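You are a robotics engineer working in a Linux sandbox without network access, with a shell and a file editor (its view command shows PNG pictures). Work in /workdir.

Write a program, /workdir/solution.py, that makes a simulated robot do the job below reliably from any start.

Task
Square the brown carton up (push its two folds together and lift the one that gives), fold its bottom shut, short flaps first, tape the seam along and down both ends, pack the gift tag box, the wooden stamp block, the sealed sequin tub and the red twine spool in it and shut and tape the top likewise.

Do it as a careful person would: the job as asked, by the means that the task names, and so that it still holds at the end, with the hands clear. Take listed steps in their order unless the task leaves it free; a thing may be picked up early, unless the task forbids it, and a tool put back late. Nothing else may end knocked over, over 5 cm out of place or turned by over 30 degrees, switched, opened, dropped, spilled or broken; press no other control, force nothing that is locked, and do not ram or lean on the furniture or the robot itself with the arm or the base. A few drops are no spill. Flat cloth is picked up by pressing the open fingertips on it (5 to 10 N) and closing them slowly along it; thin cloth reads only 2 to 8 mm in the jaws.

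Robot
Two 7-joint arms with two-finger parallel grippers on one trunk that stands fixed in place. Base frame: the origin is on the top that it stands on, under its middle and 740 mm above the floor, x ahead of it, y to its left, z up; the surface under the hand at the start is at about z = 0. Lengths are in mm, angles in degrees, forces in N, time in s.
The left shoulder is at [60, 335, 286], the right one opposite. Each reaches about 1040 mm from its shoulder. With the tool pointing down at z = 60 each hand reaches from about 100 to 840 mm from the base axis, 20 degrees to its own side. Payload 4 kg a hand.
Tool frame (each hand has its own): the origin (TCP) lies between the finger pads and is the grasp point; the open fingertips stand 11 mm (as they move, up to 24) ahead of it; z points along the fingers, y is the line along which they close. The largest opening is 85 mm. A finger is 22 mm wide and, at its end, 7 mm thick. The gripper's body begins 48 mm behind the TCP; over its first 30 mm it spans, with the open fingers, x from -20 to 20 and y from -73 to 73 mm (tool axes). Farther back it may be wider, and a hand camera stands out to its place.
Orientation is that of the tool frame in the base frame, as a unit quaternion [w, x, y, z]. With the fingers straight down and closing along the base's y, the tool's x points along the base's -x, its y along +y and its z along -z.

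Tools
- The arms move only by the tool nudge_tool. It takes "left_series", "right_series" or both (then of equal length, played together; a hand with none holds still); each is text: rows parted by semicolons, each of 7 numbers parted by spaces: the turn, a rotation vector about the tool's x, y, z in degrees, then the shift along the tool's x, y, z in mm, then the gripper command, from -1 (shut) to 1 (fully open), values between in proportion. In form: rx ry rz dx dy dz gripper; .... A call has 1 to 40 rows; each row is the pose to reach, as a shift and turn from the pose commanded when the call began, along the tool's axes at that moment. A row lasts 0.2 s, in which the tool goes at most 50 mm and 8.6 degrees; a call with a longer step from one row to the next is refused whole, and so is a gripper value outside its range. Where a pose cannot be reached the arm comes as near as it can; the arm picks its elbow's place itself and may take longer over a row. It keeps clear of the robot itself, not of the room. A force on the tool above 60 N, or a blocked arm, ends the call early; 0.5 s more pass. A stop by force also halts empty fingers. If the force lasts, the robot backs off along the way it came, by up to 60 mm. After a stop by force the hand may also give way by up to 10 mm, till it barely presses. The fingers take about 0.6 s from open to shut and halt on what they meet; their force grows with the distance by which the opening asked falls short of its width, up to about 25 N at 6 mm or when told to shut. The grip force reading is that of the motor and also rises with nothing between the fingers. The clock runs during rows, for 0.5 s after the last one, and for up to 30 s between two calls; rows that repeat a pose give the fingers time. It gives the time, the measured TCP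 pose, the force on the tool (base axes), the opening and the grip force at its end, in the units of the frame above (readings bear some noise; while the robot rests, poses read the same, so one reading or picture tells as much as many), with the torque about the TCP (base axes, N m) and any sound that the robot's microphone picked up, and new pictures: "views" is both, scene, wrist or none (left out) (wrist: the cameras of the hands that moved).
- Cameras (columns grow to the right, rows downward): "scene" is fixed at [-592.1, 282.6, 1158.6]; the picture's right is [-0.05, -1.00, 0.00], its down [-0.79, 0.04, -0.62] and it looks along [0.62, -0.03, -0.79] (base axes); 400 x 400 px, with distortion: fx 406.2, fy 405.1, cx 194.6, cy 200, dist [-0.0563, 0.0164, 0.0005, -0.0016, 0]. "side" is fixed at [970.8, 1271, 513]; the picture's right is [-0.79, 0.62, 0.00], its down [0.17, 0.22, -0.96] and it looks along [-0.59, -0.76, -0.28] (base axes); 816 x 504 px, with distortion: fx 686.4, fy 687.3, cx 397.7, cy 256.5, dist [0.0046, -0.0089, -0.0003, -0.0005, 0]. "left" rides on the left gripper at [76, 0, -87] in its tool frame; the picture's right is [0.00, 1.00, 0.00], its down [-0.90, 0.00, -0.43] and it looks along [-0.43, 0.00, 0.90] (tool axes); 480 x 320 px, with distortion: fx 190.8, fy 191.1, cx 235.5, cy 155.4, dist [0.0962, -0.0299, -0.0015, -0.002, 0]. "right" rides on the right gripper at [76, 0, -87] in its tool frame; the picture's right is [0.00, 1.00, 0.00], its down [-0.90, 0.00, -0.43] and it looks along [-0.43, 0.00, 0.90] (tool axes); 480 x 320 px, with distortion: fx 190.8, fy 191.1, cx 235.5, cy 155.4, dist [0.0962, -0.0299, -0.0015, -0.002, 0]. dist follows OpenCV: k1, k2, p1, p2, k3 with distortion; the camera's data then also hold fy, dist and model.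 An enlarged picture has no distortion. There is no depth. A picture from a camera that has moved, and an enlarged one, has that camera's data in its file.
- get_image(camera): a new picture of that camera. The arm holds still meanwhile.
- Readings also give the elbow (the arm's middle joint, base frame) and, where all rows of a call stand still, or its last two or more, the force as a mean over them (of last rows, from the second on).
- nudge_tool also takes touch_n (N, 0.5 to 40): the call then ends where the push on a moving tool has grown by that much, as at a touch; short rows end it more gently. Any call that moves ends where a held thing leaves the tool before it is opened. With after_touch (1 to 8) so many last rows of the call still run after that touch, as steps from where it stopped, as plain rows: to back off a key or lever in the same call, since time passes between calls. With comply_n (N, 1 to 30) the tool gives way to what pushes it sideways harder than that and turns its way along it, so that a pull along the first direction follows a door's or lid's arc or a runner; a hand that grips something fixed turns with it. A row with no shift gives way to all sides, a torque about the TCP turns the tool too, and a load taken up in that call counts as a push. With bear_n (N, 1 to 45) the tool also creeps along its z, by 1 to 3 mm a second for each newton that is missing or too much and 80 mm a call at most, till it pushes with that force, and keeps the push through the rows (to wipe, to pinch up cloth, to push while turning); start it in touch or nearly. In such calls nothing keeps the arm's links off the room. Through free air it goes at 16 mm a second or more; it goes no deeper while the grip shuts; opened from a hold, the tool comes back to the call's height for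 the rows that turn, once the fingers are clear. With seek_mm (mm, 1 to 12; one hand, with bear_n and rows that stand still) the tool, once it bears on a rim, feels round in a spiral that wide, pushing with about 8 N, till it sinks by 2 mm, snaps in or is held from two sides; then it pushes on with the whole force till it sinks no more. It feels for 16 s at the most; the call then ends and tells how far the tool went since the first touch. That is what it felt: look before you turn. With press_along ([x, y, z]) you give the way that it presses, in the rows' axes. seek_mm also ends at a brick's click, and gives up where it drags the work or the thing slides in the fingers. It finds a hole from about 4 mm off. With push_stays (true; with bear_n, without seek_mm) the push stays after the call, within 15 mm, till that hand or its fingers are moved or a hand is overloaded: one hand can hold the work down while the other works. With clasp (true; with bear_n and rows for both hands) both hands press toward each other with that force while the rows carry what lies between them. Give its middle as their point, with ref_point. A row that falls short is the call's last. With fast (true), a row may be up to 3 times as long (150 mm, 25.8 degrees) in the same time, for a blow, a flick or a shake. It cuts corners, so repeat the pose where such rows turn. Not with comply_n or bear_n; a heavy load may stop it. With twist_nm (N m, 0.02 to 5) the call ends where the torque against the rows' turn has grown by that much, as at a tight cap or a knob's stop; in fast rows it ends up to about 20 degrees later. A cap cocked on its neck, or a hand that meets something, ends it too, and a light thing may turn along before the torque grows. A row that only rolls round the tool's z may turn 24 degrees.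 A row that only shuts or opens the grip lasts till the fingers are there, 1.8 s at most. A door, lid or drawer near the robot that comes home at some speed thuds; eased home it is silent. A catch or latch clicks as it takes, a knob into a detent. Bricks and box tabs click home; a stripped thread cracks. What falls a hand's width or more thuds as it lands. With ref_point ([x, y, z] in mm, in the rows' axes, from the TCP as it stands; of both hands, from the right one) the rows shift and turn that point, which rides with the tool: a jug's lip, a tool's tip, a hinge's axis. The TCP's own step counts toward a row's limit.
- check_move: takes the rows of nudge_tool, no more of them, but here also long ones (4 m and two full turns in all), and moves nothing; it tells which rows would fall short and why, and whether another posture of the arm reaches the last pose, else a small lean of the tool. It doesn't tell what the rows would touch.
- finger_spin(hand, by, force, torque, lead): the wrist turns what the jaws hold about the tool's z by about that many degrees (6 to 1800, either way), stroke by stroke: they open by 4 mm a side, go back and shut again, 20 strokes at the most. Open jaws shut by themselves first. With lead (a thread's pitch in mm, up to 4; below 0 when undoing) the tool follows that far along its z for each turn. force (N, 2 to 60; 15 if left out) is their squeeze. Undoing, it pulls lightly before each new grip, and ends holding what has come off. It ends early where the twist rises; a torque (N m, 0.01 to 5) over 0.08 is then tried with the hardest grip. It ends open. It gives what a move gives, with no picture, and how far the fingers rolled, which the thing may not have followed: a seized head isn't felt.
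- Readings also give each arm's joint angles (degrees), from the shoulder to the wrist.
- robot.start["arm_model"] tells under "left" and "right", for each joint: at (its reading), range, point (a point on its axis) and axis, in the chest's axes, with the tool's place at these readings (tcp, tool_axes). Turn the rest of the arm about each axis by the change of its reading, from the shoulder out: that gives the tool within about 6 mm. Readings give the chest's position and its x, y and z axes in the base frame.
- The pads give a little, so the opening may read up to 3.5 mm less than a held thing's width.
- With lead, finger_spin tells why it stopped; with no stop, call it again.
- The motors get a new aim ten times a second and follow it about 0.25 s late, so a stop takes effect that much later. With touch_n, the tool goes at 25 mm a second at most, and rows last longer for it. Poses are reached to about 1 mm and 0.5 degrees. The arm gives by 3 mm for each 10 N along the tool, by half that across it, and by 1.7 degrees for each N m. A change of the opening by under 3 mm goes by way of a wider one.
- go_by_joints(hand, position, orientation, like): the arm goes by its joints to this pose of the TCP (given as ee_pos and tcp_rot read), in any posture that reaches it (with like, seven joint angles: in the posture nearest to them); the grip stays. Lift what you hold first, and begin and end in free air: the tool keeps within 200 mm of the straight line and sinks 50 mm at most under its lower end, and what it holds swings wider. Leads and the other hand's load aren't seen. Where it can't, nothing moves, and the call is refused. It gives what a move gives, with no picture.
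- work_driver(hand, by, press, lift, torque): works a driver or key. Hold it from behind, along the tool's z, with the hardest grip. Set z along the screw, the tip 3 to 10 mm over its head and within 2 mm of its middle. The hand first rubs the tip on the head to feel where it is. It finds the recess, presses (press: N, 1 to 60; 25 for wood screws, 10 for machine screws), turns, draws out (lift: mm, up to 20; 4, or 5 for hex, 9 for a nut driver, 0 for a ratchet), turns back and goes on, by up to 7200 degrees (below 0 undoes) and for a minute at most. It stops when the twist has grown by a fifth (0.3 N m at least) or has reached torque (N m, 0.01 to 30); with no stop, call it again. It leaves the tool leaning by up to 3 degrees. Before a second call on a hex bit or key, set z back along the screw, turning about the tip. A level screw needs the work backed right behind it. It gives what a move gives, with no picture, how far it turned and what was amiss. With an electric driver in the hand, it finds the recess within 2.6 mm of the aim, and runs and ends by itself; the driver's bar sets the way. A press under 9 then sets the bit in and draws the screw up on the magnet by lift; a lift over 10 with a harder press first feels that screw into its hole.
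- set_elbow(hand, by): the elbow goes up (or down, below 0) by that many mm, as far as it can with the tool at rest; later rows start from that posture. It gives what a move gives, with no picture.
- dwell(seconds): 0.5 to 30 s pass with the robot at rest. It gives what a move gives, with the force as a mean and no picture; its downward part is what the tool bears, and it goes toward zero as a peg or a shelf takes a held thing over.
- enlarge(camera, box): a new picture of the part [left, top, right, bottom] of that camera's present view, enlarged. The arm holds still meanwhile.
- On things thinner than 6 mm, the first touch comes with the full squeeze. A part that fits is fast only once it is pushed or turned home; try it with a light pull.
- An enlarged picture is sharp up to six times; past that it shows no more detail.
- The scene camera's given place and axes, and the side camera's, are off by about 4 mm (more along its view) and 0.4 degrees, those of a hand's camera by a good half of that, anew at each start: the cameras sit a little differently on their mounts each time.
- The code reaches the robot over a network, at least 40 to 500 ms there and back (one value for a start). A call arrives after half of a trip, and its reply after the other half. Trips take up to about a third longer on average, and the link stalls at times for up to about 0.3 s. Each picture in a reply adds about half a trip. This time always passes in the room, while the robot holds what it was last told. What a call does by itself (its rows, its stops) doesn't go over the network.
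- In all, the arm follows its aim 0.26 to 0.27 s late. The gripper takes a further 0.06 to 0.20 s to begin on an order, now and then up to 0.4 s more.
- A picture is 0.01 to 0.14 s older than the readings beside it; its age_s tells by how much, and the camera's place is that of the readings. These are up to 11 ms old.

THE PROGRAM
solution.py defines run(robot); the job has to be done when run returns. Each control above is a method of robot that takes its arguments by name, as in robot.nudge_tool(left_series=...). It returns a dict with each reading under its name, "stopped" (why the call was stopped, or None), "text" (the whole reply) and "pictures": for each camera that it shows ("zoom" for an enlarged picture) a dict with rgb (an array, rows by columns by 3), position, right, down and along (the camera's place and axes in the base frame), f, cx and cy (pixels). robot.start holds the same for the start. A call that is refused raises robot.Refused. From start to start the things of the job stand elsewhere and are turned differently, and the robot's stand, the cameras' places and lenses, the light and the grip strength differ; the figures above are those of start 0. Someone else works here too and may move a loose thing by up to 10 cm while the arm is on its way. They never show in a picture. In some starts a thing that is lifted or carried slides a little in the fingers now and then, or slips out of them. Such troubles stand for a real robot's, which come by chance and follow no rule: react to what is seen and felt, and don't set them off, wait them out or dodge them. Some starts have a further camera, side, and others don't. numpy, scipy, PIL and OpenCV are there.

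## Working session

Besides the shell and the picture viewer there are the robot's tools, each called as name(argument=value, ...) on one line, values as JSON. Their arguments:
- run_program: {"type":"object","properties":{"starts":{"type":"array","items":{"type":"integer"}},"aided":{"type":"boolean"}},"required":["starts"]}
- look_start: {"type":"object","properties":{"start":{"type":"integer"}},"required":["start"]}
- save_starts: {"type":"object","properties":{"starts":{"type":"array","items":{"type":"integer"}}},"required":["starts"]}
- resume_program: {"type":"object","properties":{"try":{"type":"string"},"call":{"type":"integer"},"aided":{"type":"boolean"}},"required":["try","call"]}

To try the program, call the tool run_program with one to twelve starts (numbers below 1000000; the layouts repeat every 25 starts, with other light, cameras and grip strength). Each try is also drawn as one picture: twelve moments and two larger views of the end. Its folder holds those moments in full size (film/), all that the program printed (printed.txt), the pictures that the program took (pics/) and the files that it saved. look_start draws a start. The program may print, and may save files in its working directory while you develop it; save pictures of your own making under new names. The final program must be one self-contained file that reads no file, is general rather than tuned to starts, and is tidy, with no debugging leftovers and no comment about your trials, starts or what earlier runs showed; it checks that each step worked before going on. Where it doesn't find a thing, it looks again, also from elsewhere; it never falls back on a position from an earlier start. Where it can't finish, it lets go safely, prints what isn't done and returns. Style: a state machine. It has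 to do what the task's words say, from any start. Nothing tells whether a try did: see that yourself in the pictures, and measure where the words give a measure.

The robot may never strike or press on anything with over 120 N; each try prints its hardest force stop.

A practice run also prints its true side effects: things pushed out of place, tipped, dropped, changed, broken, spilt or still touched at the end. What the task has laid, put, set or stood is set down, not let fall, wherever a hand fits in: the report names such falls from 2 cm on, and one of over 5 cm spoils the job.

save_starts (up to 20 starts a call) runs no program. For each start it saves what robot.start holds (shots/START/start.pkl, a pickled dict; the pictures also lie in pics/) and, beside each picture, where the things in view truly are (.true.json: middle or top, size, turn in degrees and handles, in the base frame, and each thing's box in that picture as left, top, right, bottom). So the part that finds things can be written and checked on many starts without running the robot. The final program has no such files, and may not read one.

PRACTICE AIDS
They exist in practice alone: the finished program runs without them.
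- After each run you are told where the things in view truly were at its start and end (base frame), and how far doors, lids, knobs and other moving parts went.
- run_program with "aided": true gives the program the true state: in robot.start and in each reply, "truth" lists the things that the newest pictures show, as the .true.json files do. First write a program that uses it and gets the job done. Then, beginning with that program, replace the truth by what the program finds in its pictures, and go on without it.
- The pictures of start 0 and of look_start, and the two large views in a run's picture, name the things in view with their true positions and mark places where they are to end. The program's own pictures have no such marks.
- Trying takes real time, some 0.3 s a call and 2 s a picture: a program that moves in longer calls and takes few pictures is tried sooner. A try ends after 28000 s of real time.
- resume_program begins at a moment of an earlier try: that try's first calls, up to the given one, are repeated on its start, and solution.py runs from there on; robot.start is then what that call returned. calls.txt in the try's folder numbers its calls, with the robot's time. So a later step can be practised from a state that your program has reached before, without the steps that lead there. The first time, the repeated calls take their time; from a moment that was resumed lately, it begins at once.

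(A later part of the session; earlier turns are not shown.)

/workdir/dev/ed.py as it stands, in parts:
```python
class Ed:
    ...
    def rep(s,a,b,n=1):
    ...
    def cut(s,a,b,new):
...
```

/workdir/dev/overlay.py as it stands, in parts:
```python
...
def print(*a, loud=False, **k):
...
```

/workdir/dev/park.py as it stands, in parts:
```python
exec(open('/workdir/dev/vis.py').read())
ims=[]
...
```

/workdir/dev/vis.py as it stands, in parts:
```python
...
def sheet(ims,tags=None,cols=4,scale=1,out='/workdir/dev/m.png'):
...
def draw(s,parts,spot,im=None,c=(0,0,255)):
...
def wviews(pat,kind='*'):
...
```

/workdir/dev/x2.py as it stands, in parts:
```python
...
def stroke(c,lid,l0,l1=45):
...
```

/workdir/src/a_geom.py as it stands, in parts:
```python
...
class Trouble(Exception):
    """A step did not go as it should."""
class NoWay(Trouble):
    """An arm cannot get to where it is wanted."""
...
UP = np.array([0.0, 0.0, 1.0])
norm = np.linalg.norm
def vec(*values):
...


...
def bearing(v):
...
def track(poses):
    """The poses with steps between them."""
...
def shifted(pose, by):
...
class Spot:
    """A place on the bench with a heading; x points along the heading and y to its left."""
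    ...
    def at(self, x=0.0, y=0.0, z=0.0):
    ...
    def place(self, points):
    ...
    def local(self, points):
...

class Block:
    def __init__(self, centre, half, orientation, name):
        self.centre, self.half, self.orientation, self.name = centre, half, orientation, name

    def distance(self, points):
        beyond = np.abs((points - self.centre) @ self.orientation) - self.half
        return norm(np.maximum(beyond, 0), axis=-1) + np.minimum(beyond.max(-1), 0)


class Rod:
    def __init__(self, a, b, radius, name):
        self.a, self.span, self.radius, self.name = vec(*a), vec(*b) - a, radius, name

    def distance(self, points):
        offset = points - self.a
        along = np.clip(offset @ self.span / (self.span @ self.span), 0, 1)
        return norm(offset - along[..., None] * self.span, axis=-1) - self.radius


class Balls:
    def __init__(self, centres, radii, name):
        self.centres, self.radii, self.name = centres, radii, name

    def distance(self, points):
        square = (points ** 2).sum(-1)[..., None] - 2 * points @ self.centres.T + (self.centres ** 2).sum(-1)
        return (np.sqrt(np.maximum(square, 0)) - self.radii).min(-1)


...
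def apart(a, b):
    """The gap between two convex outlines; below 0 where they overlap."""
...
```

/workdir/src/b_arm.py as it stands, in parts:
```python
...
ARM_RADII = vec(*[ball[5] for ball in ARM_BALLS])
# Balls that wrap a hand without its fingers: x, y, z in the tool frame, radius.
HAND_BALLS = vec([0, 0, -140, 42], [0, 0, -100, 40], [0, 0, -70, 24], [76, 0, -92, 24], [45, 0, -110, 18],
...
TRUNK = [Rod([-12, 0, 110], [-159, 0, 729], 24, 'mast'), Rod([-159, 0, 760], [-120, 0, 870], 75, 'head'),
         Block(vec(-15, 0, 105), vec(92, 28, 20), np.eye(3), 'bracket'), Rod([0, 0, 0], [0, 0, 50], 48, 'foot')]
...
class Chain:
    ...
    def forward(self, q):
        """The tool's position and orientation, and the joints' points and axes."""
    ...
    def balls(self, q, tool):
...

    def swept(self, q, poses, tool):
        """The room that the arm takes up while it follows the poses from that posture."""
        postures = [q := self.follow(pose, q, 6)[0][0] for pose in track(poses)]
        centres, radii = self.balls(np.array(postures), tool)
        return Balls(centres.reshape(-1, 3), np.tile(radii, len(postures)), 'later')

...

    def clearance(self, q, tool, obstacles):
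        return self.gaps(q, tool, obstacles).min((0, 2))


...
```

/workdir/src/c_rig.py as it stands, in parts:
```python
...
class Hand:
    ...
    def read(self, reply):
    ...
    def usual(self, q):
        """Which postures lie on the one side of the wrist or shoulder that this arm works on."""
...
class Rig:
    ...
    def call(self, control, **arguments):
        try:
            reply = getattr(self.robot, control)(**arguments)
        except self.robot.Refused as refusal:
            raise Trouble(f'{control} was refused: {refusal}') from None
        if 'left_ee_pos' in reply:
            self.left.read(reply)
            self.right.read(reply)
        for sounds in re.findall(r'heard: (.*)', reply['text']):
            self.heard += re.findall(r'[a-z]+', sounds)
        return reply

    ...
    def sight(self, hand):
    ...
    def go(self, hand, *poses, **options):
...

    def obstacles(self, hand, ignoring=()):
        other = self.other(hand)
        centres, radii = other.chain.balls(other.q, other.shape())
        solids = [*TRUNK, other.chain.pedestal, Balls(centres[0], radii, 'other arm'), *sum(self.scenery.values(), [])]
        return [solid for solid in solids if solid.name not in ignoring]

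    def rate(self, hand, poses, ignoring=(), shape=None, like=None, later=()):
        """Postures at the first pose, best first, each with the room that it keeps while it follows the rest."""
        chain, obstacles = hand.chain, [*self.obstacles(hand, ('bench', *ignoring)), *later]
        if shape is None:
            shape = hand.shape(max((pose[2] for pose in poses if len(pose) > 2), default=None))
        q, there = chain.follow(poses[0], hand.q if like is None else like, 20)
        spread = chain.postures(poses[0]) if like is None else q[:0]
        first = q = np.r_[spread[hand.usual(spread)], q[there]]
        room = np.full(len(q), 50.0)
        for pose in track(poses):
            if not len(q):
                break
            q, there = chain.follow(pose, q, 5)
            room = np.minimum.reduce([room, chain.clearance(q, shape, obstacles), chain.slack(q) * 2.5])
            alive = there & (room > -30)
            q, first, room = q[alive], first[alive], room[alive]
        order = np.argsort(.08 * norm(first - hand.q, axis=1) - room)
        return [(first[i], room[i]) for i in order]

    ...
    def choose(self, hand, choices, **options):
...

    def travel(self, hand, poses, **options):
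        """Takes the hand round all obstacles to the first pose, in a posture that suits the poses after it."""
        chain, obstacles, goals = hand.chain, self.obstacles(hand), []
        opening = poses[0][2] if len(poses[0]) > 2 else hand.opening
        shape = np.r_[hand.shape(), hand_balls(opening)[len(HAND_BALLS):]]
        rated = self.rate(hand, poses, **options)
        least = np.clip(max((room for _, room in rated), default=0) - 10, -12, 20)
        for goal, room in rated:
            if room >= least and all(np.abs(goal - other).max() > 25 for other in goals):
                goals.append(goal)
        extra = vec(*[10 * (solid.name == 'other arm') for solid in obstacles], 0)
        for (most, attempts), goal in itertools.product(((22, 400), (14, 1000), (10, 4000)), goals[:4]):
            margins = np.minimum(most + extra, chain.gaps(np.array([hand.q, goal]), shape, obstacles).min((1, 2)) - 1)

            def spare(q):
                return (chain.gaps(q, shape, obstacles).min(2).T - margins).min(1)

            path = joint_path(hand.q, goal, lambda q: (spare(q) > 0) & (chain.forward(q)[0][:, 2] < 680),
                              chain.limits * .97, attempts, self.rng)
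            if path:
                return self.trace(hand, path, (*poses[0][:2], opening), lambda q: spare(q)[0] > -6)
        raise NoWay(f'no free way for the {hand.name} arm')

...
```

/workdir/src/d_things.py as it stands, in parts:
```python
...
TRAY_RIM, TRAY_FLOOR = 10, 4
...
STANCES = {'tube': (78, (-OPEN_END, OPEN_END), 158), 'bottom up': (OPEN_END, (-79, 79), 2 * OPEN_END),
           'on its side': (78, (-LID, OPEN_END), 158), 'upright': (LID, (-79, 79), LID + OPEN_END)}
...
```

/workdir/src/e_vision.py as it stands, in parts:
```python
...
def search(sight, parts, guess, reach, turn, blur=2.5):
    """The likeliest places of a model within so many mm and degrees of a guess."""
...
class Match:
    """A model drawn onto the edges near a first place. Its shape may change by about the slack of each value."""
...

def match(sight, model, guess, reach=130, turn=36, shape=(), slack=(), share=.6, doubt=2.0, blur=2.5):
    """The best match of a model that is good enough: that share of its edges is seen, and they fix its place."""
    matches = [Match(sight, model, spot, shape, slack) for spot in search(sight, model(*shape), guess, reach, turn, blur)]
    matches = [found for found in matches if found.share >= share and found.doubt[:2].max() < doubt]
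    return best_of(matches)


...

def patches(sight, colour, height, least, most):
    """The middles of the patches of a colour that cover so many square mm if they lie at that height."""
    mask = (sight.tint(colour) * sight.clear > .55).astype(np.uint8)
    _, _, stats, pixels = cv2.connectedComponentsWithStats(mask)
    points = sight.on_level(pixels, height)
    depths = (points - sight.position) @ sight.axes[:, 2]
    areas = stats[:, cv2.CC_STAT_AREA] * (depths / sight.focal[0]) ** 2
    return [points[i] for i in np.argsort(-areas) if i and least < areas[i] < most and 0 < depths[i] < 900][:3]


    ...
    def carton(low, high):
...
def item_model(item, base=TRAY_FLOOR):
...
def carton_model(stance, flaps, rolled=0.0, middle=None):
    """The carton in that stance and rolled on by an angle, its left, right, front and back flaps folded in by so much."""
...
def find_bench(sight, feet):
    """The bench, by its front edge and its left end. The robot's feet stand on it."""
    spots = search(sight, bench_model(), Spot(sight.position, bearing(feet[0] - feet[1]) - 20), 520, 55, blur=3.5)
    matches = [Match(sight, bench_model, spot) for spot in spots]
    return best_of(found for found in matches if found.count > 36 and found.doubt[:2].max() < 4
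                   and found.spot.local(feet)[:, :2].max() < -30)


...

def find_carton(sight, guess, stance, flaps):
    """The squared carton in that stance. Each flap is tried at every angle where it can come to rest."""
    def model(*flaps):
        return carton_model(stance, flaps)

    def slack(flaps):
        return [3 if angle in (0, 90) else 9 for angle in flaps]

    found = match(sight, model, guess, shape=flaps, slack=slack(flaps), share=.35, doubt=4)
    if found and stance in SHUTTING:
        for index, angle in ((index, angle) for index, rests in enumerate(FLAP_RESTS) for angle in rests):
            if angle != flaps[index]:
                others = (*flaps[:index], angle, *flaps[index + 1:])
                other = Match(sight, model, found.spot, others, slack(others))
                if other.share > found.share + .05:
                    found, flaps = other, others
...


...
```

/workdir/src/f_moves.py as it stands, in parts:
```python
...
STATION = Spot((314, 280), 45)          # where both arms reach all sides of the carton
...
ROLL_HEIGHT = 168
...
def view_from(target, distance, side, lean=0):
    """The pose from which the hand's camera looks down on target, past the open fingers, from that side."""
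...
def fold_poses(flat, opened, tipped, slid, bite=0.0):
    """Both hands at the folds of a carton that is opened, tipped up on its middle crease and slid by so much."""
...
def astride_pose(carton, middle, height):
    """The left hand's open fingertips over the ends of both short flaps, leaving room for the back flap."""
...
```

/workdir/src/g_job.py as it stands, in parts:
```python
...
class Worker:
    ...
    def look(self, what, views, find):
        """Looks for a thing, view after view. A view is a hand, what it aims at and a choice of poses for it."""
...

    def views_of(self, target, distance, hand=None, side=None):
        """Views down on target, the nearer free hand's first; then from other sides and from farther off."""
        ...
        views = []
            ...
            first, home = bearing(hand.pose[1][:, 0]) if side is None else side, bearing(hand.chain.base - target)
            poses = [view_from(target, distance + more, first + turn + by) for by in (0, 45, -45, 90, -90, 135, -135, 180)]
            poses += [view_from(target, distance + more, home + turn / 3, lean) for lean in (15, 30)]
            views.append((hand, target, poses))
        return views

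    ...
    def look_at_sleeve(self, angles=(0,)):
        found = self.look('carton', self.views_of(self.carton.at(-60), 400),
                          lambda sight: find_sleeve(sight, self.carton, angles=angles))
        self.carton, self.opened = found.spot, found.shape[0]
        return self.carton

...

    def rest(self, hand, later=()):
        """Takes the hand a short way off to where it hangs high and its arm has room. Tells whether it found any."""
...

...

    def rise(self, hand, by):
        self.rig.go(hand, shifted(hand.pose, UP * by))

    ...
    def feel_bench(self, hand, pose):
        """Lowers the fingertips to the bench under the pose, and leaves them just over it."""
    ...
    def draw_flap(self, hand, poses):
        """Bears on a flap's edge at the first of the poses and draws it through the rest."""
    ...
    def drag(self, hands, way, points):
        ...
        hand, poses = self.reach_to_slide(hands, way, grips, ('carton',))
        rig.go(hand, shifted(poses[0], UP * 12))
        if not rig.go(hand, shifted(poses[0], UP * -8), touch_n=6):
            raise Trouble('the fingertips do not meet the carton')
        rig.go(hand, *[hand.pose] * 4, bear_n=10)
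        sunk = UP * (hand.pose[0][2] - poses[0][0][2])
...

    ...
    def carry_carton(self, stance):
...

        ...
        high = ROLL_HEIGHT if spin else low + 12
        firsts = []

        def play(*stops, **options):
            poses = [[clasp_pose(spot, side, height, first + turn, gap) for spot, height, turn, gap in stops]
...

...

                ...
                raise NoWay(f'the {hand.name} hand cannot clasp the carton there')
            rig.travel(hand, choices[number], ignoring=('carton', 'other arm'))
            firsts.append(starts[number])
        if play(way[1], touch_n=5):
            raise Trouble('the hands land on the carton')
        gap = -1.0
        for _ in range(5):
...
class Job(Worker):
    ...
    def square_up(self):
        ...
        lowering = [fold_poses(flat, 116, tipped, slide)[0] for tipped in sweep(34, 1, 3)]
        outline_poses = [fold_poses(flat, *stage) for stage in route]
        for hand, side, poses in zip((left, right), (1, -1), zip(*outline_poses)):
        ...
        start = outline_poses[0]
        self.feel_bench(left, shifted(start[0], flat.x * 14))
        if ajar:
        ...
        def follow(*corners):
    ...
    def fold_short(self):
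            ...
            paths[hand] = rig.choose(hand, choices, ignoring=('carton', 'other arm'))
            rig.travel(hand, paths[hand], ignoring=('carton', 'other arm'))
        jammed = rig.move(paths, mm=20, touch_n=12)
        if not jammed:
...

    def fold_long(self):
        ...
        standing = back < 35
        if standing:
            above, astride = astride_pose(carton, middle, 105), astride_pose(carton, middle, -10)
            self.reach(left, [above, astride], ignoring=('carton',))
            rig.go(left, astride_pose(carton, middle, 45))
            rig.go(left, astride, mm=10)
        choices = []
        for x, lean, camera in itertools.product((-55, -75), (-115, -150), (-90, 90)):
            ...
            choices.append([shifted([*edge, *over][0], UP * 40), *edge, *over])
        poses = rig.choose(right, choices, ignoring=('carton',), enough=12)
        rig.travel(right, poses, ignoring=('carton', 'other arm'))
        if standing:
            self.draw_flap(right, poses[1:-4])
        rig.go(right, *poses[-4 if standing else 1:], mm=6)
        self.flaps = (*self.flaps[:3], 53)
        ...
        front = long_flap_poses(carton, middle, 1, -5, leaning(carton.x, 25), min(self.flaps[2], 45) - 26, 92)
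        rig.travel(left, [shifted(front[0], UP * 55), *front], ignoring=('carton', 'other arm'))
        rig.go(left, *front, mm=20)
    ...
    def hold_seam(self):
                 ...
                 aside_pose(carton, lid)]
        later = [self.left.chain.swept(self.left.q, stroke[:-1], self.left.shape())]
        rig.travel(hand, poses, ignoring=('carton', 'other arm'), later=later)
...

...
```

```bash
cd /workdir; cat dev/ed.py dev/vis.py dev/off.py dev/sum.sh dev/dr.sh dev/dry.py dev/mock.py; ls runs/067_start111 | head -50
```

```text
class Ed:
    def __init__(s,f): s.f='/workdir/'+f; s.s=open(s.f).read()
    def rep(s,a,b,n=1):
        assert s.s.count(a)==n or (n==0 and a in s.s),(a,s.s.count(a)); s.s=s.s.replace(a,b); return s
    def cut(s,a,b,new):
        i=s.s.index(a); j=s.s.index(b,i) if b else len(s.s); s.s=s.s[:i]+new+s.s[j:]; return s
    def __enter__(s): return s
    def __exit__(s,t,*a):
        if t is None: open(s.f,'w').write(s.s)
exec(open('/workdir/dev/off.py').read())
from PIL import Image, ImageDraw
def views(kind, pat='0[4-9]*'):
    out=[]
    for f in sorted(glob.glob('/workdir/runs/%s/v*_%s.pkl'%(pat,kind))):
        v=pickle.load(open(f,'rb')); v['file']=f; v['tag']=f.split('/')[-2].replace('_start','s')+':'+f.split('/')[-1][1:4]
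        v['args']={k:(Spot(x[1],x[2]) if isinstance(x,tuple) and x[0]=='spot' else x) for k,x in v['args'].items()}; out.append(v)
    return out
def sheet(ims,tags=None,cols=4,scale=1,out='/workdir/dev/m.png'):
    ims=[Image.fromarray(np.uint8(np.clip(i,0,255))).convert('RGB') for i in ims]
    if scale!=1: ims=[i.resize((int(i.width*scale),int(i.height*scale)),Image.LANCZOS) for i in ims]
    w=max(i.width for i in ims); h=max(i.height for i in ims); W=Image.new('RGB',(w*min(cols,len(ims)),h*-(-len(ims)//cols)))
    for k,i in enumerate(ims):
        W.paste(i,(k%cols*w,k//cols*h))
        if tags: d=ImageDraw.Draw(W); d.rectangle((k%cols*w,k//cols*h,k%cols*w+6*len(tags[k])+4,k//cols*h+12),fill='black'); d.text((k%cols*w+2,k//cols*h),tags[k],fill='yellow')
    W.save(out)
import warnings; warnings.simplefilter('ignore')
def sp(t,turn=0): return Spot(t['centre'],t['yaw']+turn)
def draw(s,parts,spot,im=None,c=(0,0,255)):
    im=np.ascontiguousarray(np.clip(s.rgb*170,0,255).astype(np.uint8)) if im is None else im
    if spot is not None:
        o=Outline(s,parts,spot,4)
        for x,y in np.round(s.pixels(o.points(parts,spot))).astype(int):
            if 0<=x<im.shape[1] and 0<=y<im.shape[0]: im[y,x:x+2]=c
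    return im
def err(a,b,period=360): return np.r_[b.local(a.centre)[:2],wrap(a.yaw-b.yaw,period)]
def report(name,R):
    ok=[r for r in R if r[1] is not None]; E=np.array([r[2] for r in ok])
    print(name,'found %d/%d'%(len(ok),len(R)),'mean',np.median(E,0),'p90',np.percentile(abs(E),90,axis=0),'max',abs(E).max(0),'share p10/50',np.percentile([r[1].share*100 for r in ok],[10,50]).round(),'doubt p90',np.percentile([r[1].doubt[:3] for r in ok],90,axis=0))
    print('   missing',[r[0] for r in R if r[1] is None][:14]); print('   off',[(r[0],r[2].round().astype(int).tolist(),round(r[1].share,2)) for r in ok if abs(r[2][:2]).max()>7 or abs(r[2][2])>5][:10])
rng=np.random.default_rng(0)
def jitter(s,mm,deg): return s.moved(*rng.uniform(-mm,mm,2)*.7,rng.uniform(-deg,deg))
CAM=np.array([(0,1,0),(-cos(25.5),0,-sin(25.5)),(-sin(25.5),0,cos(25.5))]).T
def eye_sight(view):
    s=Sight(view); R=s.axes@CAM.T; return Eye().sight(view,(s.position-R@HAND_CAMERA,R),85)
def true_carton(v):
    t=v['all']['brown carton']; guess=v['args']['guess']; s=Spot(t['centre'], guess.yaw + wrap(t['yaw'] - guess.yaw, 180))
    return s.moved(-75*cos(v['all'].get('brown carton left wall', {}).get('now', 90)), {'bottom up': -77, 'upright': 77}.get(v['args']['stance'], 0))
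def flaps(v):
    w='bottom' if v['args']['stance'] in('bottom up',) else 'top'
    return [v['all'].get('brown carton %s %s flap'%(n,w),{}).get('now',0) for n in ('left','right','front','back')]
def wviews(pat,kind='*'):
    out=[]
    for f in sorted(glob.glob('/workdir/runs/%s/w*_%s.pkl'%(pat,kind))):
        v=pickle.load(open(f,'rb')); v['file']=f; v['tag']=f.split('/')[-2].replace('_start','s')+':'+f.split('/')[-1][1:4]
        def dec(x): return Spot(x[1],x[2]) if isinstance(x,tuple) and x and isinstance(x[0],str) and x[0]=='spot' else {k:dec(y) for k,y in x.items()} if isinstance(x,dict) else x
        v['args']=dec(v['args']); e=Eye(); e.slips=list(v['slips']); v['s']=e.sight(v['view'],v['pose'],v['width']); out.append(v)
    return out
def true_gun(v): t=v['all']['teal tape gun']; return Spot(t['handles'][0],t['yaw'])
import sys, glob, json, pickle, time
for _f in sorted(glob.glob('/workdir/src/[a-z]_*.py')): exec(compile(open(_f).read(), _f, 'exec'))
np.set_printoptions(precision=1, suppress=True, linewidth=170)
def xy(u,v,z=0): return vec((u+v)/2**.5,(u-v)/2**.5,z)
def uv(p): return vec((p[0]+p[1])/2**.5,(p[0]-p[1])/2**.5,p[2])
def start(i): return pickle.load(open(f'/workdir/shots/{i}/start.pkl','rb'))
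def things(i):
    T={}
    for f in glob.glob(f'/workdir/shots/{i}/pics/*.true.json'):
        for t in json.load(open(f))['things']: T[t['name']]=t
    return T
class Mock:
    class Refused(Exception): pass
    def __init__(s, i):
        s.start=start(i); s.start['truth']=list(things(i).values()); s.ch={n:Chain(s.start,n) for n in('left','right')}
        s.q={n:vec(*s.start[n+'_joint angles']) for n in s.ch}; s.w={n:85. for n in s.ch}; s.t=0; s.mock=True; s.calls=0
    def reply(s,**k):
        r=dict(t=s.t,stopped=None,text='',pictures={}); r.update(k); s.calls+=1
        for n in s.ch:
            p,R,P,A=s.ch[n].forward(s.q[n]); x,y,z,w=Rotation.from_matrix(R[0]).as_quat()
            r.update({n+'_ee_pos':p[0].tolist(),n+'_tcp_rot':[w,x,y,z],n+'_contact_force':[0,0,0],n+'_ft_torque':[0,0,0],n+'_width':s.w[n],n+'_finger_force':0,n+'_joint angles':s.q[n].tolist()})
        return r
    def nudge_tool(s,**k):
        text=''
        for n in s.ch:
            if n+'_series' in k:
                p0,R0=[x[0] for x in s.ch[n].forward(s.q[n])[:2]]; rows=k[n+'_series'].split(';')
                for row in rows:
                    v=np.array(row.split(),float)
                    q,ok=s.ch[n].follow((p0+R0@v[3:6],R0@Rotation.from_rotvec(np.radians(v[:3])).as_matrix()),s.q[n],14); s.q[n]=q[0]; s.w[n]=(v[6]+1)*42.5
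                    if not ok[0] or s.ch[n].slack(q)[0]<-3: text='short by 20 mm and 0 degrees '+n+str(np.round(q[0]))
        s.t+=.2*len(rows)+.7
        if text: print(text)
        return s.reply(text=text)
    def go_by_joints(s,hand,position,orientation,like=None):
        w,x,y,z=orientation; s.q[hand]=s.ch[hand].follow((vec(*position),Rotation.from_quat([x,y,z,w]).as_matrix()),vec(*like),12)[0][0]; s.t+=2
        return s.reply()
    def set_elbow(s,hand,by):
        ch=s.ch[hand]; p,R,P,A=ch.forward(s.q[hand]); pose=(p[0],R[0]); z=P[0,3,2]+by
        for _ in range(60):
            _,_,P,A=ch.forward(s.q[hand]); J=np.c_[np.cross(A[0],pose[0]-P[0])/300,A[0]].T; n=np.linalg.svd(J)[2][-1]*2
            c=[ch.follow(pose,s.q[hand]+k*n,3)[0][0] for k in (1,-1,0)]; s.q[hand]=min(c,key=lambda q:abs(ch.forward(q)[2][0,3,2]-z)+1e3*(ch.slack(q)<0))
        return s.reply()
    def dwell(s,seconds): s.t+=seconds; return s.reply()
    def get_image(s,camera): return s.reply(pictures={camera:s.start['pictures'][camera]})
    def enlarge(s,camera,box): return s.reply(pictures={'zoom':s.start['pictures'][camera]})
def true_bench(T,i=0): return Spot((-58,460),90) if T['order tray']['centre'][1]<300 else Spot(xy(860,-260),45).moved(*{5:(-50,48),7:(-50,0),22:(-45,60)}.get(i%25,(0,0)))
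def mock_rig(i):
    rig=Rig(Mock(i)); T=things(i); t=T['carton leaflet']
    rig.scenery={'room':room_solids(true_bench(T)),'leaflet':leaflet_solids(Spot(t['centre'],t['yaw']+180))}
    return rig
def why(rig,hand,poses,ignoring=(),shape=None,like=None,later=()):
    r=rig.rate(hand,poses,ignoring,shape,like,later)
    if not r: return 'none'
    q,room=max(r,key=lambda x:x[1]); q0=q; ch=hand.chain; obs=rig.obstacles(hand,('bench',*ignoring))+list(later); worst=(1e9,)
    if shape is None: shape=hand.shape(max((p[2] for p in poses if len(p)>2),default=None))
    tr=track(poses)
    for k,p in enumerate(tr):
        q,_=ch.follow(p,q,5); G=ch.gaps(q,shape,obs)[:,0]; o,b=np.unravel_index(G.argmin(),G.shape)
        worst=min(worst,(G.min(),([x.name for x in obs]+['own'])[o]+' ball %d step %d/%d'%(b,k,len(tr))))
        j=np.minimum(q-ch.limits[:,0],ch.limits[:,1]-q)[0]*[1,1,1,4,1,1,1]; worst=min(worst,(j.min()*2.5,'joint %d step %d/%d'%(j.argmin()+1,k,len(tr))))
    return '%.0f %s %s'%(room,worst[1],np.round(q0).astype(int))
def load_mem(run,call):
    d=glob.glob('/workdir/runs/%s*'%run)[0]; m=pickle.load(open(sorted(glob.glob(d+'/mem%03d_*.pkl'%call))[-1],'rb')); i=int(d.split('start')[1])%25
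    def dec(v):
        if isinstance(v,tuple) and v and isinstance(v[0],str) and v[0]=='spot': return Spot(v[1],v[2])
        if isinstance(v,dict): return {k:dec(x) for k,x in v.items()}
        return v
    job=Job(Mock(i)); vars(job).update(dec(m['job'])); job.furnish(); return job,m
def setq(job,l=None,r=None):
    for h,q in ((job.left,l),(job.right,r)):
        if q is not None: job.rig.robot.q[h.name]=vec(*q)
    job.rig.call('dwell',seconds=1)
    for h in (job.left,job.right): h.pose=h.measured
def nearest(job,h,n=4):
    obs=job.rig.obstacles(h); G=h.chain.gaps(h.q,h.shape(),obs)[:,0]
    return sorted((round(g.min()),([o.name for o in obs]+['own'])[k],int(g.argmin())) for k,g in enumerate(G))[:n]
#!/bin/bash
# sum.sh run : the log without moves
for r in "$@"; do grep -v '^#' /workdir/runs/$r/log.txt | grep -v 'truth:' | sed 's/  */ /g; s/\[ /[/g; s/ \]/]/g; s/ at call /@/; s/, t [0-9]* cpu [0-9]*//; s/^ seen//; s/share //; s/== review@[0-9]*//; s/'"'"'rip'"'"', /r/g' | tr '\n' ' ' | sed 's/== /\n/g' | cut -c1-${W:-330}; echo; done
#!/bin/bash
# dr.sh [flags] layouts... : dry runs on two cores
cd /workdir; F=(); L=(); for a in "$@"; do [[ $a == -* ]] && F+=($a) || L+=($a); done
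export OMP_NUM_THREADS=1 OPENBLAS_NUM_THREADS=1
printf '%s\n' "${L[@]}" | xargs -P2 -I{} sh -c "timeout 280 python3 dev/dry.py {} ${F[*]} > /tmp/dry{}.txt 2>&1"
for i in "${L[@]}"; do cut -c1-260 /tmp/dry$i.txt; done
exec(open('/workdir/dev/off.py').read())
TRUTH,VERBOSE,TRIES,STOP,RESUME,STATE=True,'-v' in sys.argv,2,None,'',None
exec(compile(open('/workdir/dev/overlay.py').read(),'overlay','exec'))
import io, contextlib, types
def M(spot,*shape): return types.SimpleNamespace(spot=spot,shape=shape,share=1,worth=1,count=1)
J=lambda: DEV['job']; S=lambda: DEV['entered'][-1]
Rig.sight=lambda s,h: 1; Worker.mind_leaflet=lambda s,x: None; Eye.sight=lambda *a: None
find_bench=lambda s,f: M(true_bench(DEV['truth'],DEV['i']))
find_leaflet=lambda s,g,r=0: M(J().leaflet or _spot('carton leaflet',180))
find_sleeve=lambda s,g,r=0,angles=(0,): M(J().carton or _spot('brown carton',180),angles[0])
find_tray=lambda s,g=None: M(g or _spot('order tray'))
find_item=lambda s,it,g,r=0: M(J().items.get(it.name) or _spot(it.name))
def find_gun(s,g=None,share=0):
    if g: return M(g)
    g=pickle.load(open('/workdir/dev/guns.pkl','rb')).get(DEV['i'])
    return M(Spot(*g) if g else Spot((90, -565), 0) if J().bench.yaw > 70 else Spot((-213, -23), -45))
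find_carton=lambda s,g,st,fl: M(g,*fl)
find_tilt=lambda *a: 0
taped=lambda *a: True
_move=Rig.move
def move(self,paths,mm=45,deg=8,**o):
    job=J()
    if 'touch_n' in o and (S() in ('clear_tray','return_tray','shift_leaflet','pick','roll','centre_carton','fold_short','recover') or 'gun' in S() or S()=='stow' and o['touch_n']==6): return _move(self,paths,mm,deg)
    if 'touch_n' in o:
        h,(p,)=next(iter(paths.items())); share={'tape':.5,'square_up':.35}.get(S(),.7); self.heard.append('rip')
        _move(self,{h:[(h.pose[0]+(p[0]-h.pose[0])*share,p[1])]},mm,deg); h.width=job.to_pack()[0].size[1] if S()=='stow' else h.width; return True
    if 'push_stays' in o: job.right.force=UP*24; return False
    if 'press_along' in o:
        h=job.right; _move(self,{h:[shifted(h.pose,UP*54+job.carton.x*15)]}); return False
    r=_move(self,paths,mm,deg)
    if S() in('roll','centre_carton'): job.left.force=job.carton.x*8; job.right.force=-job.carton.x*8
    if S()=='square_up': job.right.force=-job.carton.x*8
    return r
Rig.move=move
Worker.press=lambda *a: 0.
_grip=Rig.grip
def grip(self,h,o):
    _grip(self,h,o)
    if o==0 and 'gun' in S(): h.width=21
    if o==0 and 'tray' in S(): h.width=3
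    if o==0 and S()=='pick': h.width=J().to_pack()[0].size[1]
Rig.grip=grip
LOG=[]
_travel=Rig.travel
def travel(self,h,poses,**k):
    t=self.robot.t; c=self.robot.calls; r=self.rate(h,poses,**k); room=max((x[1] for x in r),default=-99)
    w=why(self,h,poses,k.get('ignoring',()),k.get('shape'),k.get('like'),k.get('later',())) if room<7 else ''
    try: _travel(self,h,poses,**k)
    finally:
        if w or self.robot.t-t>22 or '-a' in sys.argv: LOG.append('   %s %s room %.0f t %.0f calls %d %s'%(S(),h.name,room,self.robot.t-t,self.robot.calls-c,w))
Rig.travel=travel
for i in [int(a) for a in sys.argv[1:] if a.isdigit()]:
    DEV.update(i=i,n=0,truth={},entered=[],troubles=0); LOG.clear(); t=time.time(); out=io.StringIO()
    with contextlib.redirect_stdout(sys.stdout if VERBOSE else out): run(Mock(i))
    L=out.getvalue().split('\n'); j=DEV['job']
    print(i,'cpu %.0f'%(time.time()-t),[l for l in L if ': ' in l and 'truth' not in l or '== over' in l or 'short by' in l or l.startswith('tilt') and 'spin' not in l]); print('\n'.join(LOG),flush=True)
import sys, json, glob, pickle, time
sys.path.insert(0,'/workdir')
import numpy as np
class Mock:
    """kinematic stand-in for offline planning checks"""
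    class Refused(Exception): pass
    def __init__(s, i, S):
        s.S=S; s.start=pickle.load(open(f'/workdir/shots/{i}/start.pkl','rb'))
        T={}
        for f in glob.glob(f'/workdir/shots/{i}/pics/*.true.json'):
            for t in json.load(open(f))['things']: T[t['name']]=t
        s.start['truth']=list(T.values()); s.ch={n:S.Chain(s.start,n) for n in('left','right')}
        s.q={n:np.array(s.start[n+'_joint angles'],float) for n in s.ch}; s.w={n:85. for n in s.ch}; s.t=0
    def reply(s,**k):
        r=dict(t=s.t,stopped=None,text='',pictures={},**k)
        for n in s.ch:
            p,R,P,A=s.ch[n].fk(s.q[n])
            r.update({n+'_ee_pos':p[0].tolist(),n+'_tcp_rot':s.S.R_to_quat(R[0]),n+'_contact_force':[0,0,0],n+'_ft_torque':[0,0,0],n+'_width':s.w[n],n+'_finger_force':0,n+'_joint angles':s.q[n].tolist(),n+'_elbow':P[0,3].tolist()})
        return r
    def nudge_tool(s,**k):
        for n in s.ch:
            if n+'_series' in k:
                p0,R0=[x[0] for x in s.ch[n].fk(s.q[n])[:2]]
                rows=k[n+'_series'].split(';')
                for row in rows:
                    v=np.array(row.split(),float)
                    q,ok=s.ch[n].ik(p0+R0@v[3:6],R0@s.S.Rot.from_rotvec(np.radians(v[:3])).as_matrix(),s.q[n]); s.q[n]=q[0]; s.w[n]=(v[6]+1)*42.5
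        s.t+=.2*len(rows)+.7
        return s.reply()
    def go_by_joints(s,hand,position,orientation,like=None):
        s.q[hand]=s.ch[hand].ik(np.array(position),s.S.quat_to_R(orientation),np.array(like))[0][0]; s.t+=2
        return s.reply()
    def dwell(s,seconds): return s.reply()
    def get_image(s,camera):
        r=s.reply(); r['pictures']={camera:s.start['pictures'][camera]}; return r
    def enlarge(s,camera,box):
        r=s.reply(); r['pictures']={'zoom':s.start['pictures'][camera]}; return r
if __name__=='__main__':
    import os, solution as S
    os.chdir('/tmp'); t=time.time(); S.run(Mock(int(sys.argv[1]),S)); print('cpu',time.time()-t)
calls.txt
film
film.png
log.txt
mem000_survey.pkl
mem008_review.pkl
mem008_seek_gun.pkl
mem016_clear_tray.pkl
mem016_review.pkl
mem029_clear_tray.pkl
mem031_place_flat.pkl
mem039_recover.pkl
mem057_clear_tray.pkl
mem057_review.pkl
mem059_place_flat.pkl
mem073_place_flat.pkl
mem076_square_up.pkl
mem094_check_square.pkl
mem096_roll.pkl
mem112_review.pkl
mem115_fold_short.pkl
mem121_review.pkl
mem124_fold_long.pkl
mem153_review.pkl
mem156_take_gun.pkl
mem170_hold_seam.pkl
mem177_recover.pkl
pics
printed.txt
s040_trouble.png
s178_trouble.png
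solution.py
start.pkl
w003_survey.pkl
w008_survey.pkl
w016_seek_gun.pkl
w020_clear_tray.pkl
w031_clear_tray.pkl
w038_place_flat.pkl
w057_recover.pkl
w059_clear_tray.pkl
w061_place_flat.pkl
w076_place_flat.pkl
w096_check_square.pkl
w107_roll.pkl
w108_roll.pkl
w115_review.pkl
w124_review.pkl
w156_review.pkl
w165_take_gun.pkl
```

```bash
cd /workdir; cp -r src /tmp/src_067; cat > /tmp/e.py <<'EOF'
exec(open('/workdir/dev/ed.py').read())
with Ed('src/a_geom.py') as e:
    e.rep('''class Block:
''','''class Solid:
    """An obstacle. It gives its distance from points, and tells which of the balls round an arm it can meet."""

    meets = slice(2, None)


class Block(Solid):
''')
    e.rep('class Rod:','class Rod(Solid):')
    e.rep('''class Balls:
    def __init__(self, centres, radii, name):
        self.centres, self.radii, self.name = centres, radii, name
''','''class Balls(Solid):
    def __init__(self, centres, radii, name, meets=Solid.meets):
        self.centres, self.radii, self.name, self.meets = centres, radii, name, meets
''')
with Ed('src/b_arm.py') as e:
    e.rep('''# Balls that wrap a hand without''','''WRIST = 15                              # from this ball on, the pose of the tool decides where they are
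# Balls that wrap a hand without''')
    e.cut('    def swept(','    def clearance(','''    def through(self, q, poses):
        """The postures that the arm goes through while it follows the poses from that posture."""
        return np.array([q := self.follow(pose, q, 6)[0][0] for pose in track(poses)])

    def swept(self, postures, tool):
        centres, radii = self.balls(postures, tool)
        return Balls(centres.reshape(-1, 3), np.tile(radii, len(postures)), 'later')

    def gaps(self, q, tool, obstacles):
        """For each obstacle, and last for the arm itself, the gap to each ball in each posture."""
        centres, radii = self.balls(q, tool)
        gaps = np.full((len(obstacles) + 1, *centres.shape[:2]), 1e3)
        for gap, obstacle in zip(gaps, obstacles):
            gap[:, obstacle.meets] = obstacle.distance(centres[:, obstacle.meets]) - radii[obstacle.meets]
        own = gaps[-1]
        own[:, WRIST:] = self.pedestal.distance(centres[:, WRIST:]) - radii[WRIST:]
        to_upper_arm = (norm(centres[:, 18:, None] - centres[:, None, :7], axis=-1) - radii[:7]).min(-1)
        own[:, 18:] = np.minimum(own[:, 18:], to_upper_arm - radii[18:])
        return gaps

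''')
with Ed('src/c_rig.py') as e:
    e.cut('    def obstacles(','    def rate(','''    def obstacles(self, hand, ignoring=()):
        """What the arm can meet. Where the hands work side by side, the 'other hand' alone may be ignored."""
        other = self.other(hand)
        solids = [*TRUNK, other.chain.pedestal, *sum(self.scenery.values(), [])]
        if 'other arm' not in ignoring:
            (centres,), radii = other.chain.balls(other.q, other.shape())
            solids += [Balls(centres[:WRIST], radii[:WRIST], 'other arm'),
                       Balls(centres[WRIST:], radii[WRIST:], 'other arm', slice(2, WRIST)),
                       Balls(centres[WRIST:], radii[WRIST:], 'other hand', slice(WRIST, None))]
        return [solid for solid in solids if solid.name not in ignoring]

''')
    e.rep('''    def travel(self, hand, poses, **options):''','''    def pair(self, paths, ignoring):
        """A posture for each arm at its first pose, such that both can follow the rest in step and stay apart."""
        firsts, rooms, ways = [], [], []
        for hand, poses in paths.items():
            rated = self.rate(hand, poses, (*ignoring, 'other arm'))[:30]
            if not rated:
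                raise NoWay(f'the {hand.name} hand cannot get there')
            q, room = map(np.array, zip(*rated))
            firsts.append(q)
            rooms.append(room)
            way = [q := hand.chain.follow(pose, q, 8)[0] for pose in poses]
            ways.append([hand.chain.balls(q, hand.shape()) for q in way[::len(way) // 8 + 1] + way[-1:]])
        room = np.minimum.outer(*rooms)
        for (centres, radii), (others, other_radii) in zip(*ways):
            gaps = norm(centres[:, None, :, None] - others[:, None], axis=-1) - np.add.outer(radii, other_radii)
            gaps[..., WRIST:, WRIST:] = math.inf
            room = np.minimum(room, gaps.min((2, 3)) - 15)
        costs = np.add.outer(*[.08 * norm(q - hand.q, axis=1) for hand, q in zip(paths, firsts)]) - room
        return [q[i] for q, i in zip(firsts, np.unravel_index(costs.argmin(), costs.shape))]

    def travel(self, hand, poses, **options):''')
    e.rep("10 * (solid.name == 'other arm')","10 * solid.name.startswith('other')")
    e.rep('''            raise Trouble(f'{control} was refused: {refusal}') from None''','''            raise NoWay(f'{control} was refused: {refusal}') from None''')
with Ed('src/e_vision.py') as e:
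    e.cut('def match(sight','def patches(','''def matches(sight, model, guess, reach=130, turn=36, shape=(), slack=(), blur=2.5):
    return [Match(sight, model, spot, shape, slack) for spot in search(sight, model(*shape), guess, reach, turn, blur)]


def best_of(candidates, share=.6, doubt=2.0):
    """The best match, if it is good enough: that share of its edges is seen, and they fix its place."""
    best = max(candidates, key=lambda found: found.worth, default=None)
    return best if best and best.share >= share and best.doubt[:2].max() < doubt else None


''')
    e.cut('    spots = search(sight, bench_model','def find_carton(','''    found = matches(sight, bench_model, Spot(sight.position, bearing(feet[0] - feet[1]) - 20), 520, 55, blur=3.5)
    return best_of((match for match in found if match.count > 36 and match.doubt[:2].max() < 4
                    and match.spot.local(feet)[:, :2].max() < -30), 0, 4)


def find_leaflet(sight, guess, reach=130):
    return best_of(matches(sight, leaflet_model, guess, reach, blur=2), .5)


def find_sleeve(sight, guess, reach=130, angles=(0,)):
    """The carton lying on a long wall, opened by about one of the angles."""
    return best_of((match for angle in angles for match in
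                    matches(sight, sleeve_model, guess, reach, shape=[angle], slack=[3 + 9 * (angle > 0)])), .55)


def find_tray(sight, guess=None):
    """The tray near a guess, or else round the things on it."""
    if guess:
        return best_of(matches(sight, tray_model, guess, blur=2), .45)
    points = [point for colour in ('pink', 'teal') for point in patches(sight, colour, 45, 600, 7000)[:1]]
    return best_of((match for point in points for match in matches(sight, tray_model, Spot(point, 0), 140, 90, blur=2)), .45)


def find_gun(sight, guess=None, share=.6):
    """The tape gun near a guess, or else by any patch of its colour."""
    return guess and best_of(matches(sight, gun_model, guess)) or best_of(
        (match for point in patches(sight, 'teal', 50, 1200, 7000)
         for match in matches(sight, gun_model, Spot(point, 0), 150, 180)), share)


def find_item(sight, item, guess, reach=130, base=TRAY_FLOOR):
    return best_of(matches(sight, lambda: item_model(item, base), guess, reach, item.symmetry / 2, blur=1.5), .5, 3)


''')
    e.rep("found = match(sight, model, guess, shape=flaps, slack=slack(flaps), share=.35, doubt=4)","found = best_of(matches(sight, model, guess, shape=flaps, slack=slack(flaps)), .35, 4)")
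with Ed('src/g_job.py') as e:
    e.rep("def views_of(self, target, distance, hand=None, side=None):","def views_of(self, target, distance, hand=None, side=None, lean=0):")
    e.rep('''            poses = [view_from(target, distance + more, first + turn + by) for by in (0, 45, -45, 90, -90, 135, -135, 180)]
            poses += [view_from(target, distance + more, home + turn / 3, lean) for lean in (15, 30)]
''','''            turns = (0, 180, 25, -25, 155, -155) if lean else (0, 45, -45, 90, -90, 135, -135, 180)
            poses = [view_from(target, distance + more, first + turn / (3 if lean else 1) + by, lean) for by in turns]
            poses += [view_from(target, distance + more, home + turn / 3, far) for far in (15, 30)]
''')
    e.rep('''        found = self.look('carton', self.views_of(self.carton.at(-60), 400),
                          lambda sight: find_sleeve(sight, self.carton, angles=angles))
''','''        """Sees where the carton lies, and by how much it is opened, which only a slanting view tells."""
        if any(angles):
            views = self.views_of(self.carton.at(-20, z=78), 400, side=self.carton.yaw, lean=22)
        else:
            views = self.views_of(self.carton.at(-60), 400)
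        found = self.look('carton', views, lambda sight: find_sleeve(sight, self.carton, angles=angles))
''')
    e.cut('    def rest(self','    def rise(self','''    def rest(self, hand, later=(), rather=()):
        """Takes the hand to where it hangs high, clear of the later solids and rather far from the others as well."""
        rig, chain, shape = self.rig, hand.chain, hand.shape()
        q = hand.q + rig.rng.normal(size=(12000, 7)) * rig.rng.uniform(0, 45, (12000, 1))
        positions, orientations, _, _ = chain.forward(q)
        fit = hand.usual(q) & (chain.slack(q) > 12) & (abs(positions[:, 2] - 400) < 110) & (orientations[:, 2, 2] < -.75)
        q, positions, orientations = q[fit], positions[fit], orientations[fit]
        room = chain.clearance(q, shape, [*rig.obstacles(hand), *later])
        if not (room > 10).any():
            return False
        berth = chain.gaps(q, shape, [*later, *rather])[:-1].min((0, 2), initial=160)
        best = np.where(room > 10, np.minimum(room, 50) + .25 * berth - .15 * norm(q - hand.q, axis=1), -math.inf).argmax()
        rig.travel(hand, [(positions[best], orientations[best])], like=q[best])
        return True

    def reach(self, hand, poses, ignoring=(), sight=None, **options):
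        """Takes the hand to the first of the poses, with the other arm out of their way and out of its sight."""
        rig, chain, other = self.rig, hand.chain, self.rig.other(hand)
        alone, together = (rig.rate(hand, poses, (*ignoring, *more), **options) for more in (['other arm'], []))

        def make_room():
            return any(self.rest(other, [chain.swept(chain.through(q, poses), hand.shape())] + [sight] * bool(sight),
                                 [chain.swept(np.linspace(hand.q, q, 12), hand.shape())]) for q, _ in alone[:12:3])

        cramped = alone and (not together or together[0][1] < min(alone[0][1] - 2, 35))
        if cramped or sight and other.chain.gaps(other.q, other.shape(), [sight])[0].min() < 0:
            make_room()
        try:
            rig.travel(hand, poses, ignoring=ignoring, **options)
        except NoWay:
            if not make_room():
                raise
            rig.travel(hand, poses, ignoring=ignoring, **options)

    def reach_both(self, paths, ignoring=()):
        """Takes both hands to the first of their poses, in postures from which they can follow the rest together."""
        left, right = self.rig.pair(paths, ignoring)
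        self.reach(self.left, paths[self.left][:1], ignoring, like=left)
        self.rig.travel(self.right, paths[self.right][:1], ignoring=(*ignoring, 'other arm'), like=right)

''')
    e.rep('''        rig.go(hand, shifted(poses[0], UP * 12))
        if not rig.go(hand, shifted(poses[0], UP * -8), touch_n=6):
            raise Trouble('the fingertips do not meet the carton')
''','''        if not rig.go(hand, shifted(poses[0], UP * -8), touch_n=6) or hand.pose[0][2] > poses[0][0][2] + 22:
            raise Trouble('the fingertips do not meet the carton where it was seen')
''')
    # carry
    e.rep('''        firsts = []

''','''        firsts, paths = [], {}

''')
    e.rep('''            rig.travel(hand, choices[number], ignoring=('carton', 'other arm'))
            firsts.append(starts[number])
''','''            firsts.append(starts[number])
            paths[hand] = choices[number]
        self.reach_both(paths, ('carton',))
''')
    e.cut('''        outline_poses = [fold_poses''','''        self.feel_bench(left, shifted(start''','''        start = fold_poses(flat, *route[0])
        over = [shifted(pose, flat.x * side * 14 + UP * 130) for pose, side in zip(start, (1, -1))]
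        end = lowering[-1], shifted(fold_poses(flat, 116, 36, slide)[1], flat.x * -50)
        self.reach_both(dict(zip((left, right), zip(over, *[fold_poses(flat, *stage) for stage in route], end))))
''')
    e.rep('''            rig.travel(hand, paths[hand], ignoring=('carton', 'other arm'))
        jammed''','''        self.reach_both(paths, ('carton',))
        jammed''')
    e.rep('''        if standing:
            above, astride = astride_pose(carton, middle, 105), astride_pose(carton, middle, -10)
            self.reach(left, [above, astride], ignoring=('carton',))
            rig.go(left, astride_pose(carton, middle, 45))
            rig.go(left, astride, mm=10)
''','')
    e.rep('''        poses = rig.choose(right, choices, ignoring=('carton',), enough=12)
        rig.travel(right, poses, ignoring=('carton', 'other arm'))
        if standing:
            self.draw_flap(right, poses[1:-4])
''','''        poses = rig.choose(right, choices, ignoring=('carton', 'other arm'), enough=12)
        if standing:
            above, astride = astride_pose(carton, middle, 105), astride_pose(carton, middle, -10)
            posture, _ = rig.pair({left: [above, astride, astride], right: [*poses[:2], poses[-1]]}, ('carton',))
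            self.reach(left, [above, astride], ignoring=('carton',), like=posture)
            rig.go(left, astride_pose(carton, middle, 45))
            rig.go(left, astride, mm=10)
            poses = rig.choose(right, choices, ignoring=('carton',), enough=12)
            rig.travel(right, poses, ignoring=('carton', 'other hand'))
            self.draw_flap(right, poses[1:-4])
        else:
            self.reach(right, poses, ignoring=('carton',))
''')
    e.rep("""*front], ignoring=('carton', 'other arm'))""","""*front], ignoring=('carton', 'other hand'))""")
    e.rep("self.left.chain.swept(self.left.q, stroke[:-1], self.left.shape())","self.left.chain.swept(self.left.chain.through(self.left.q, stroke[:-1]), self.left.shape())")
EOF
python3 /tmp/e.py && dev/dr.sh 13 11 0 6
```

```text
13 cpu 33 ['place_flat: the fingertips do not meet the carton where it was seen', 'place_flat: the fingertips do not meet the carton where it was seen', '== over at call 58, t 163 recover']

11 cpu 17 ['place_flat: the fingertips do not meet the carton where it was seen', 'place_flat: the fingertips do not meet the carton where it was seen', '== over at call 51, t 126 recover']

0 cpu 62 ['place_flat: the fingertips do not meet the carton where it was seen', 'place_flat: the fingertips do not meet the carton where it was seen', '== over at call 50, t 159 recover']

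6 cpu 21 ['place_flat: the fingertips do not meet the carton where it was seen', 'place_flat: the fingertips do not meet the carton where it was seen', '== over at call 55, t 147 recover']
```

```bash
cd /workdir; sed -i "s/share={'tape':.5,'square_up':.35}/share={'tape':.5,'square_up':.35,'place_flat':.93,'make_way':.93}/" dev/dry.py; dev/dr.sh 13 11 0 6
```

```text
13 cpu 49 ['tilt 0', 'tilt 0', '== over at call 346, t 820 finish']

11 cpu 66 ['tilt 0', 'tilt 0', '== over at call 363, t 836 finish']

0 cpu 54 ['tilt 0', 'tilt 0', '== over at call 359, t 847 finish']

6 cpu 109 ['tilt 0', 'tilt 0', '== over at call 455, t 1080 finish']
   hold_seam left room 50 t 44 calls 15 
   put_gun_down left room 20 t 23 calls 10 
   pick left room -10 t 10 calls 2 -10 leaflet ball 27 step 2/4 [  0  72 -89  78  87  92  93]
```

```bash
cd /workdir; cat > /tmp/b.py <<'EOF'
exec(open('/workdir/dev/vis.py').read())
V=wviews('067_start1[01][461]','roll'); ims=[]; tags=[]
for v in V[:12]:
    a=v['args']; st=list(STANCES); stance=a['stance']; after=st[st.index(stance)+1]
    t=v['all'].get('brown carton'); 
    s=v['s']; im=draw(s,carton_model(after,(0,)*4,0,ROLL_HEIGHT),STATION)
    ims.append(im); tags.append('%s %s %s tilt %s'%(v['tag'],v['hand'],after,t and round(t['tilt'],1)))
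    print(tags[-1], 'brown carton' in v['truth'], t and (np.round(STATION.local(vec(*t['centre']))),t['yaw']))
sheet(ims,tags,cols=4,scale=.8)
EOF
python3 /tmp/b.py
```

```text
067s104:143 left bottom up tilt 91 True (array([  4.,  66., 157.]), -135.0)
067s104:144 right bottom up tilt 91 True (array([  4.,  66., 157.]), -135.0)
067s104:283 left on its side tilt 178 True (array([  1.,  -9., 232.]), -136.0)
067s104:284 right on its side tilt 178 True (array([  0., -10., 232.]), -136.0)
067s104:300 left upright tilt 93 True (array([  4., -86., 158.]), -135.0)
067s104:301 right upright tilt 93 True (array([  4., -86., 159.]), -135.0)
067s106:122 left bottom up tilt 92 True (array([  4.,  65., 153.]), -135.0)
067s106:123 right bottom up tilt 92 True (array([  4.,  66., 153.]), -135.0)
067s106:291 left on its side tilt 178 True (array([ -1.,  -6., 230.]), -137.0)
067s106:292 right on its side tilt 178 True (array([ -1.,  -6., 230.]), -137.0)
067s106:309 left upright tilt 94 True (array([  2., -87., 162.]), -135.0)
067s106:310 right upright tilt 94 False (array([  2., -87., 162.]), -135.0)
```

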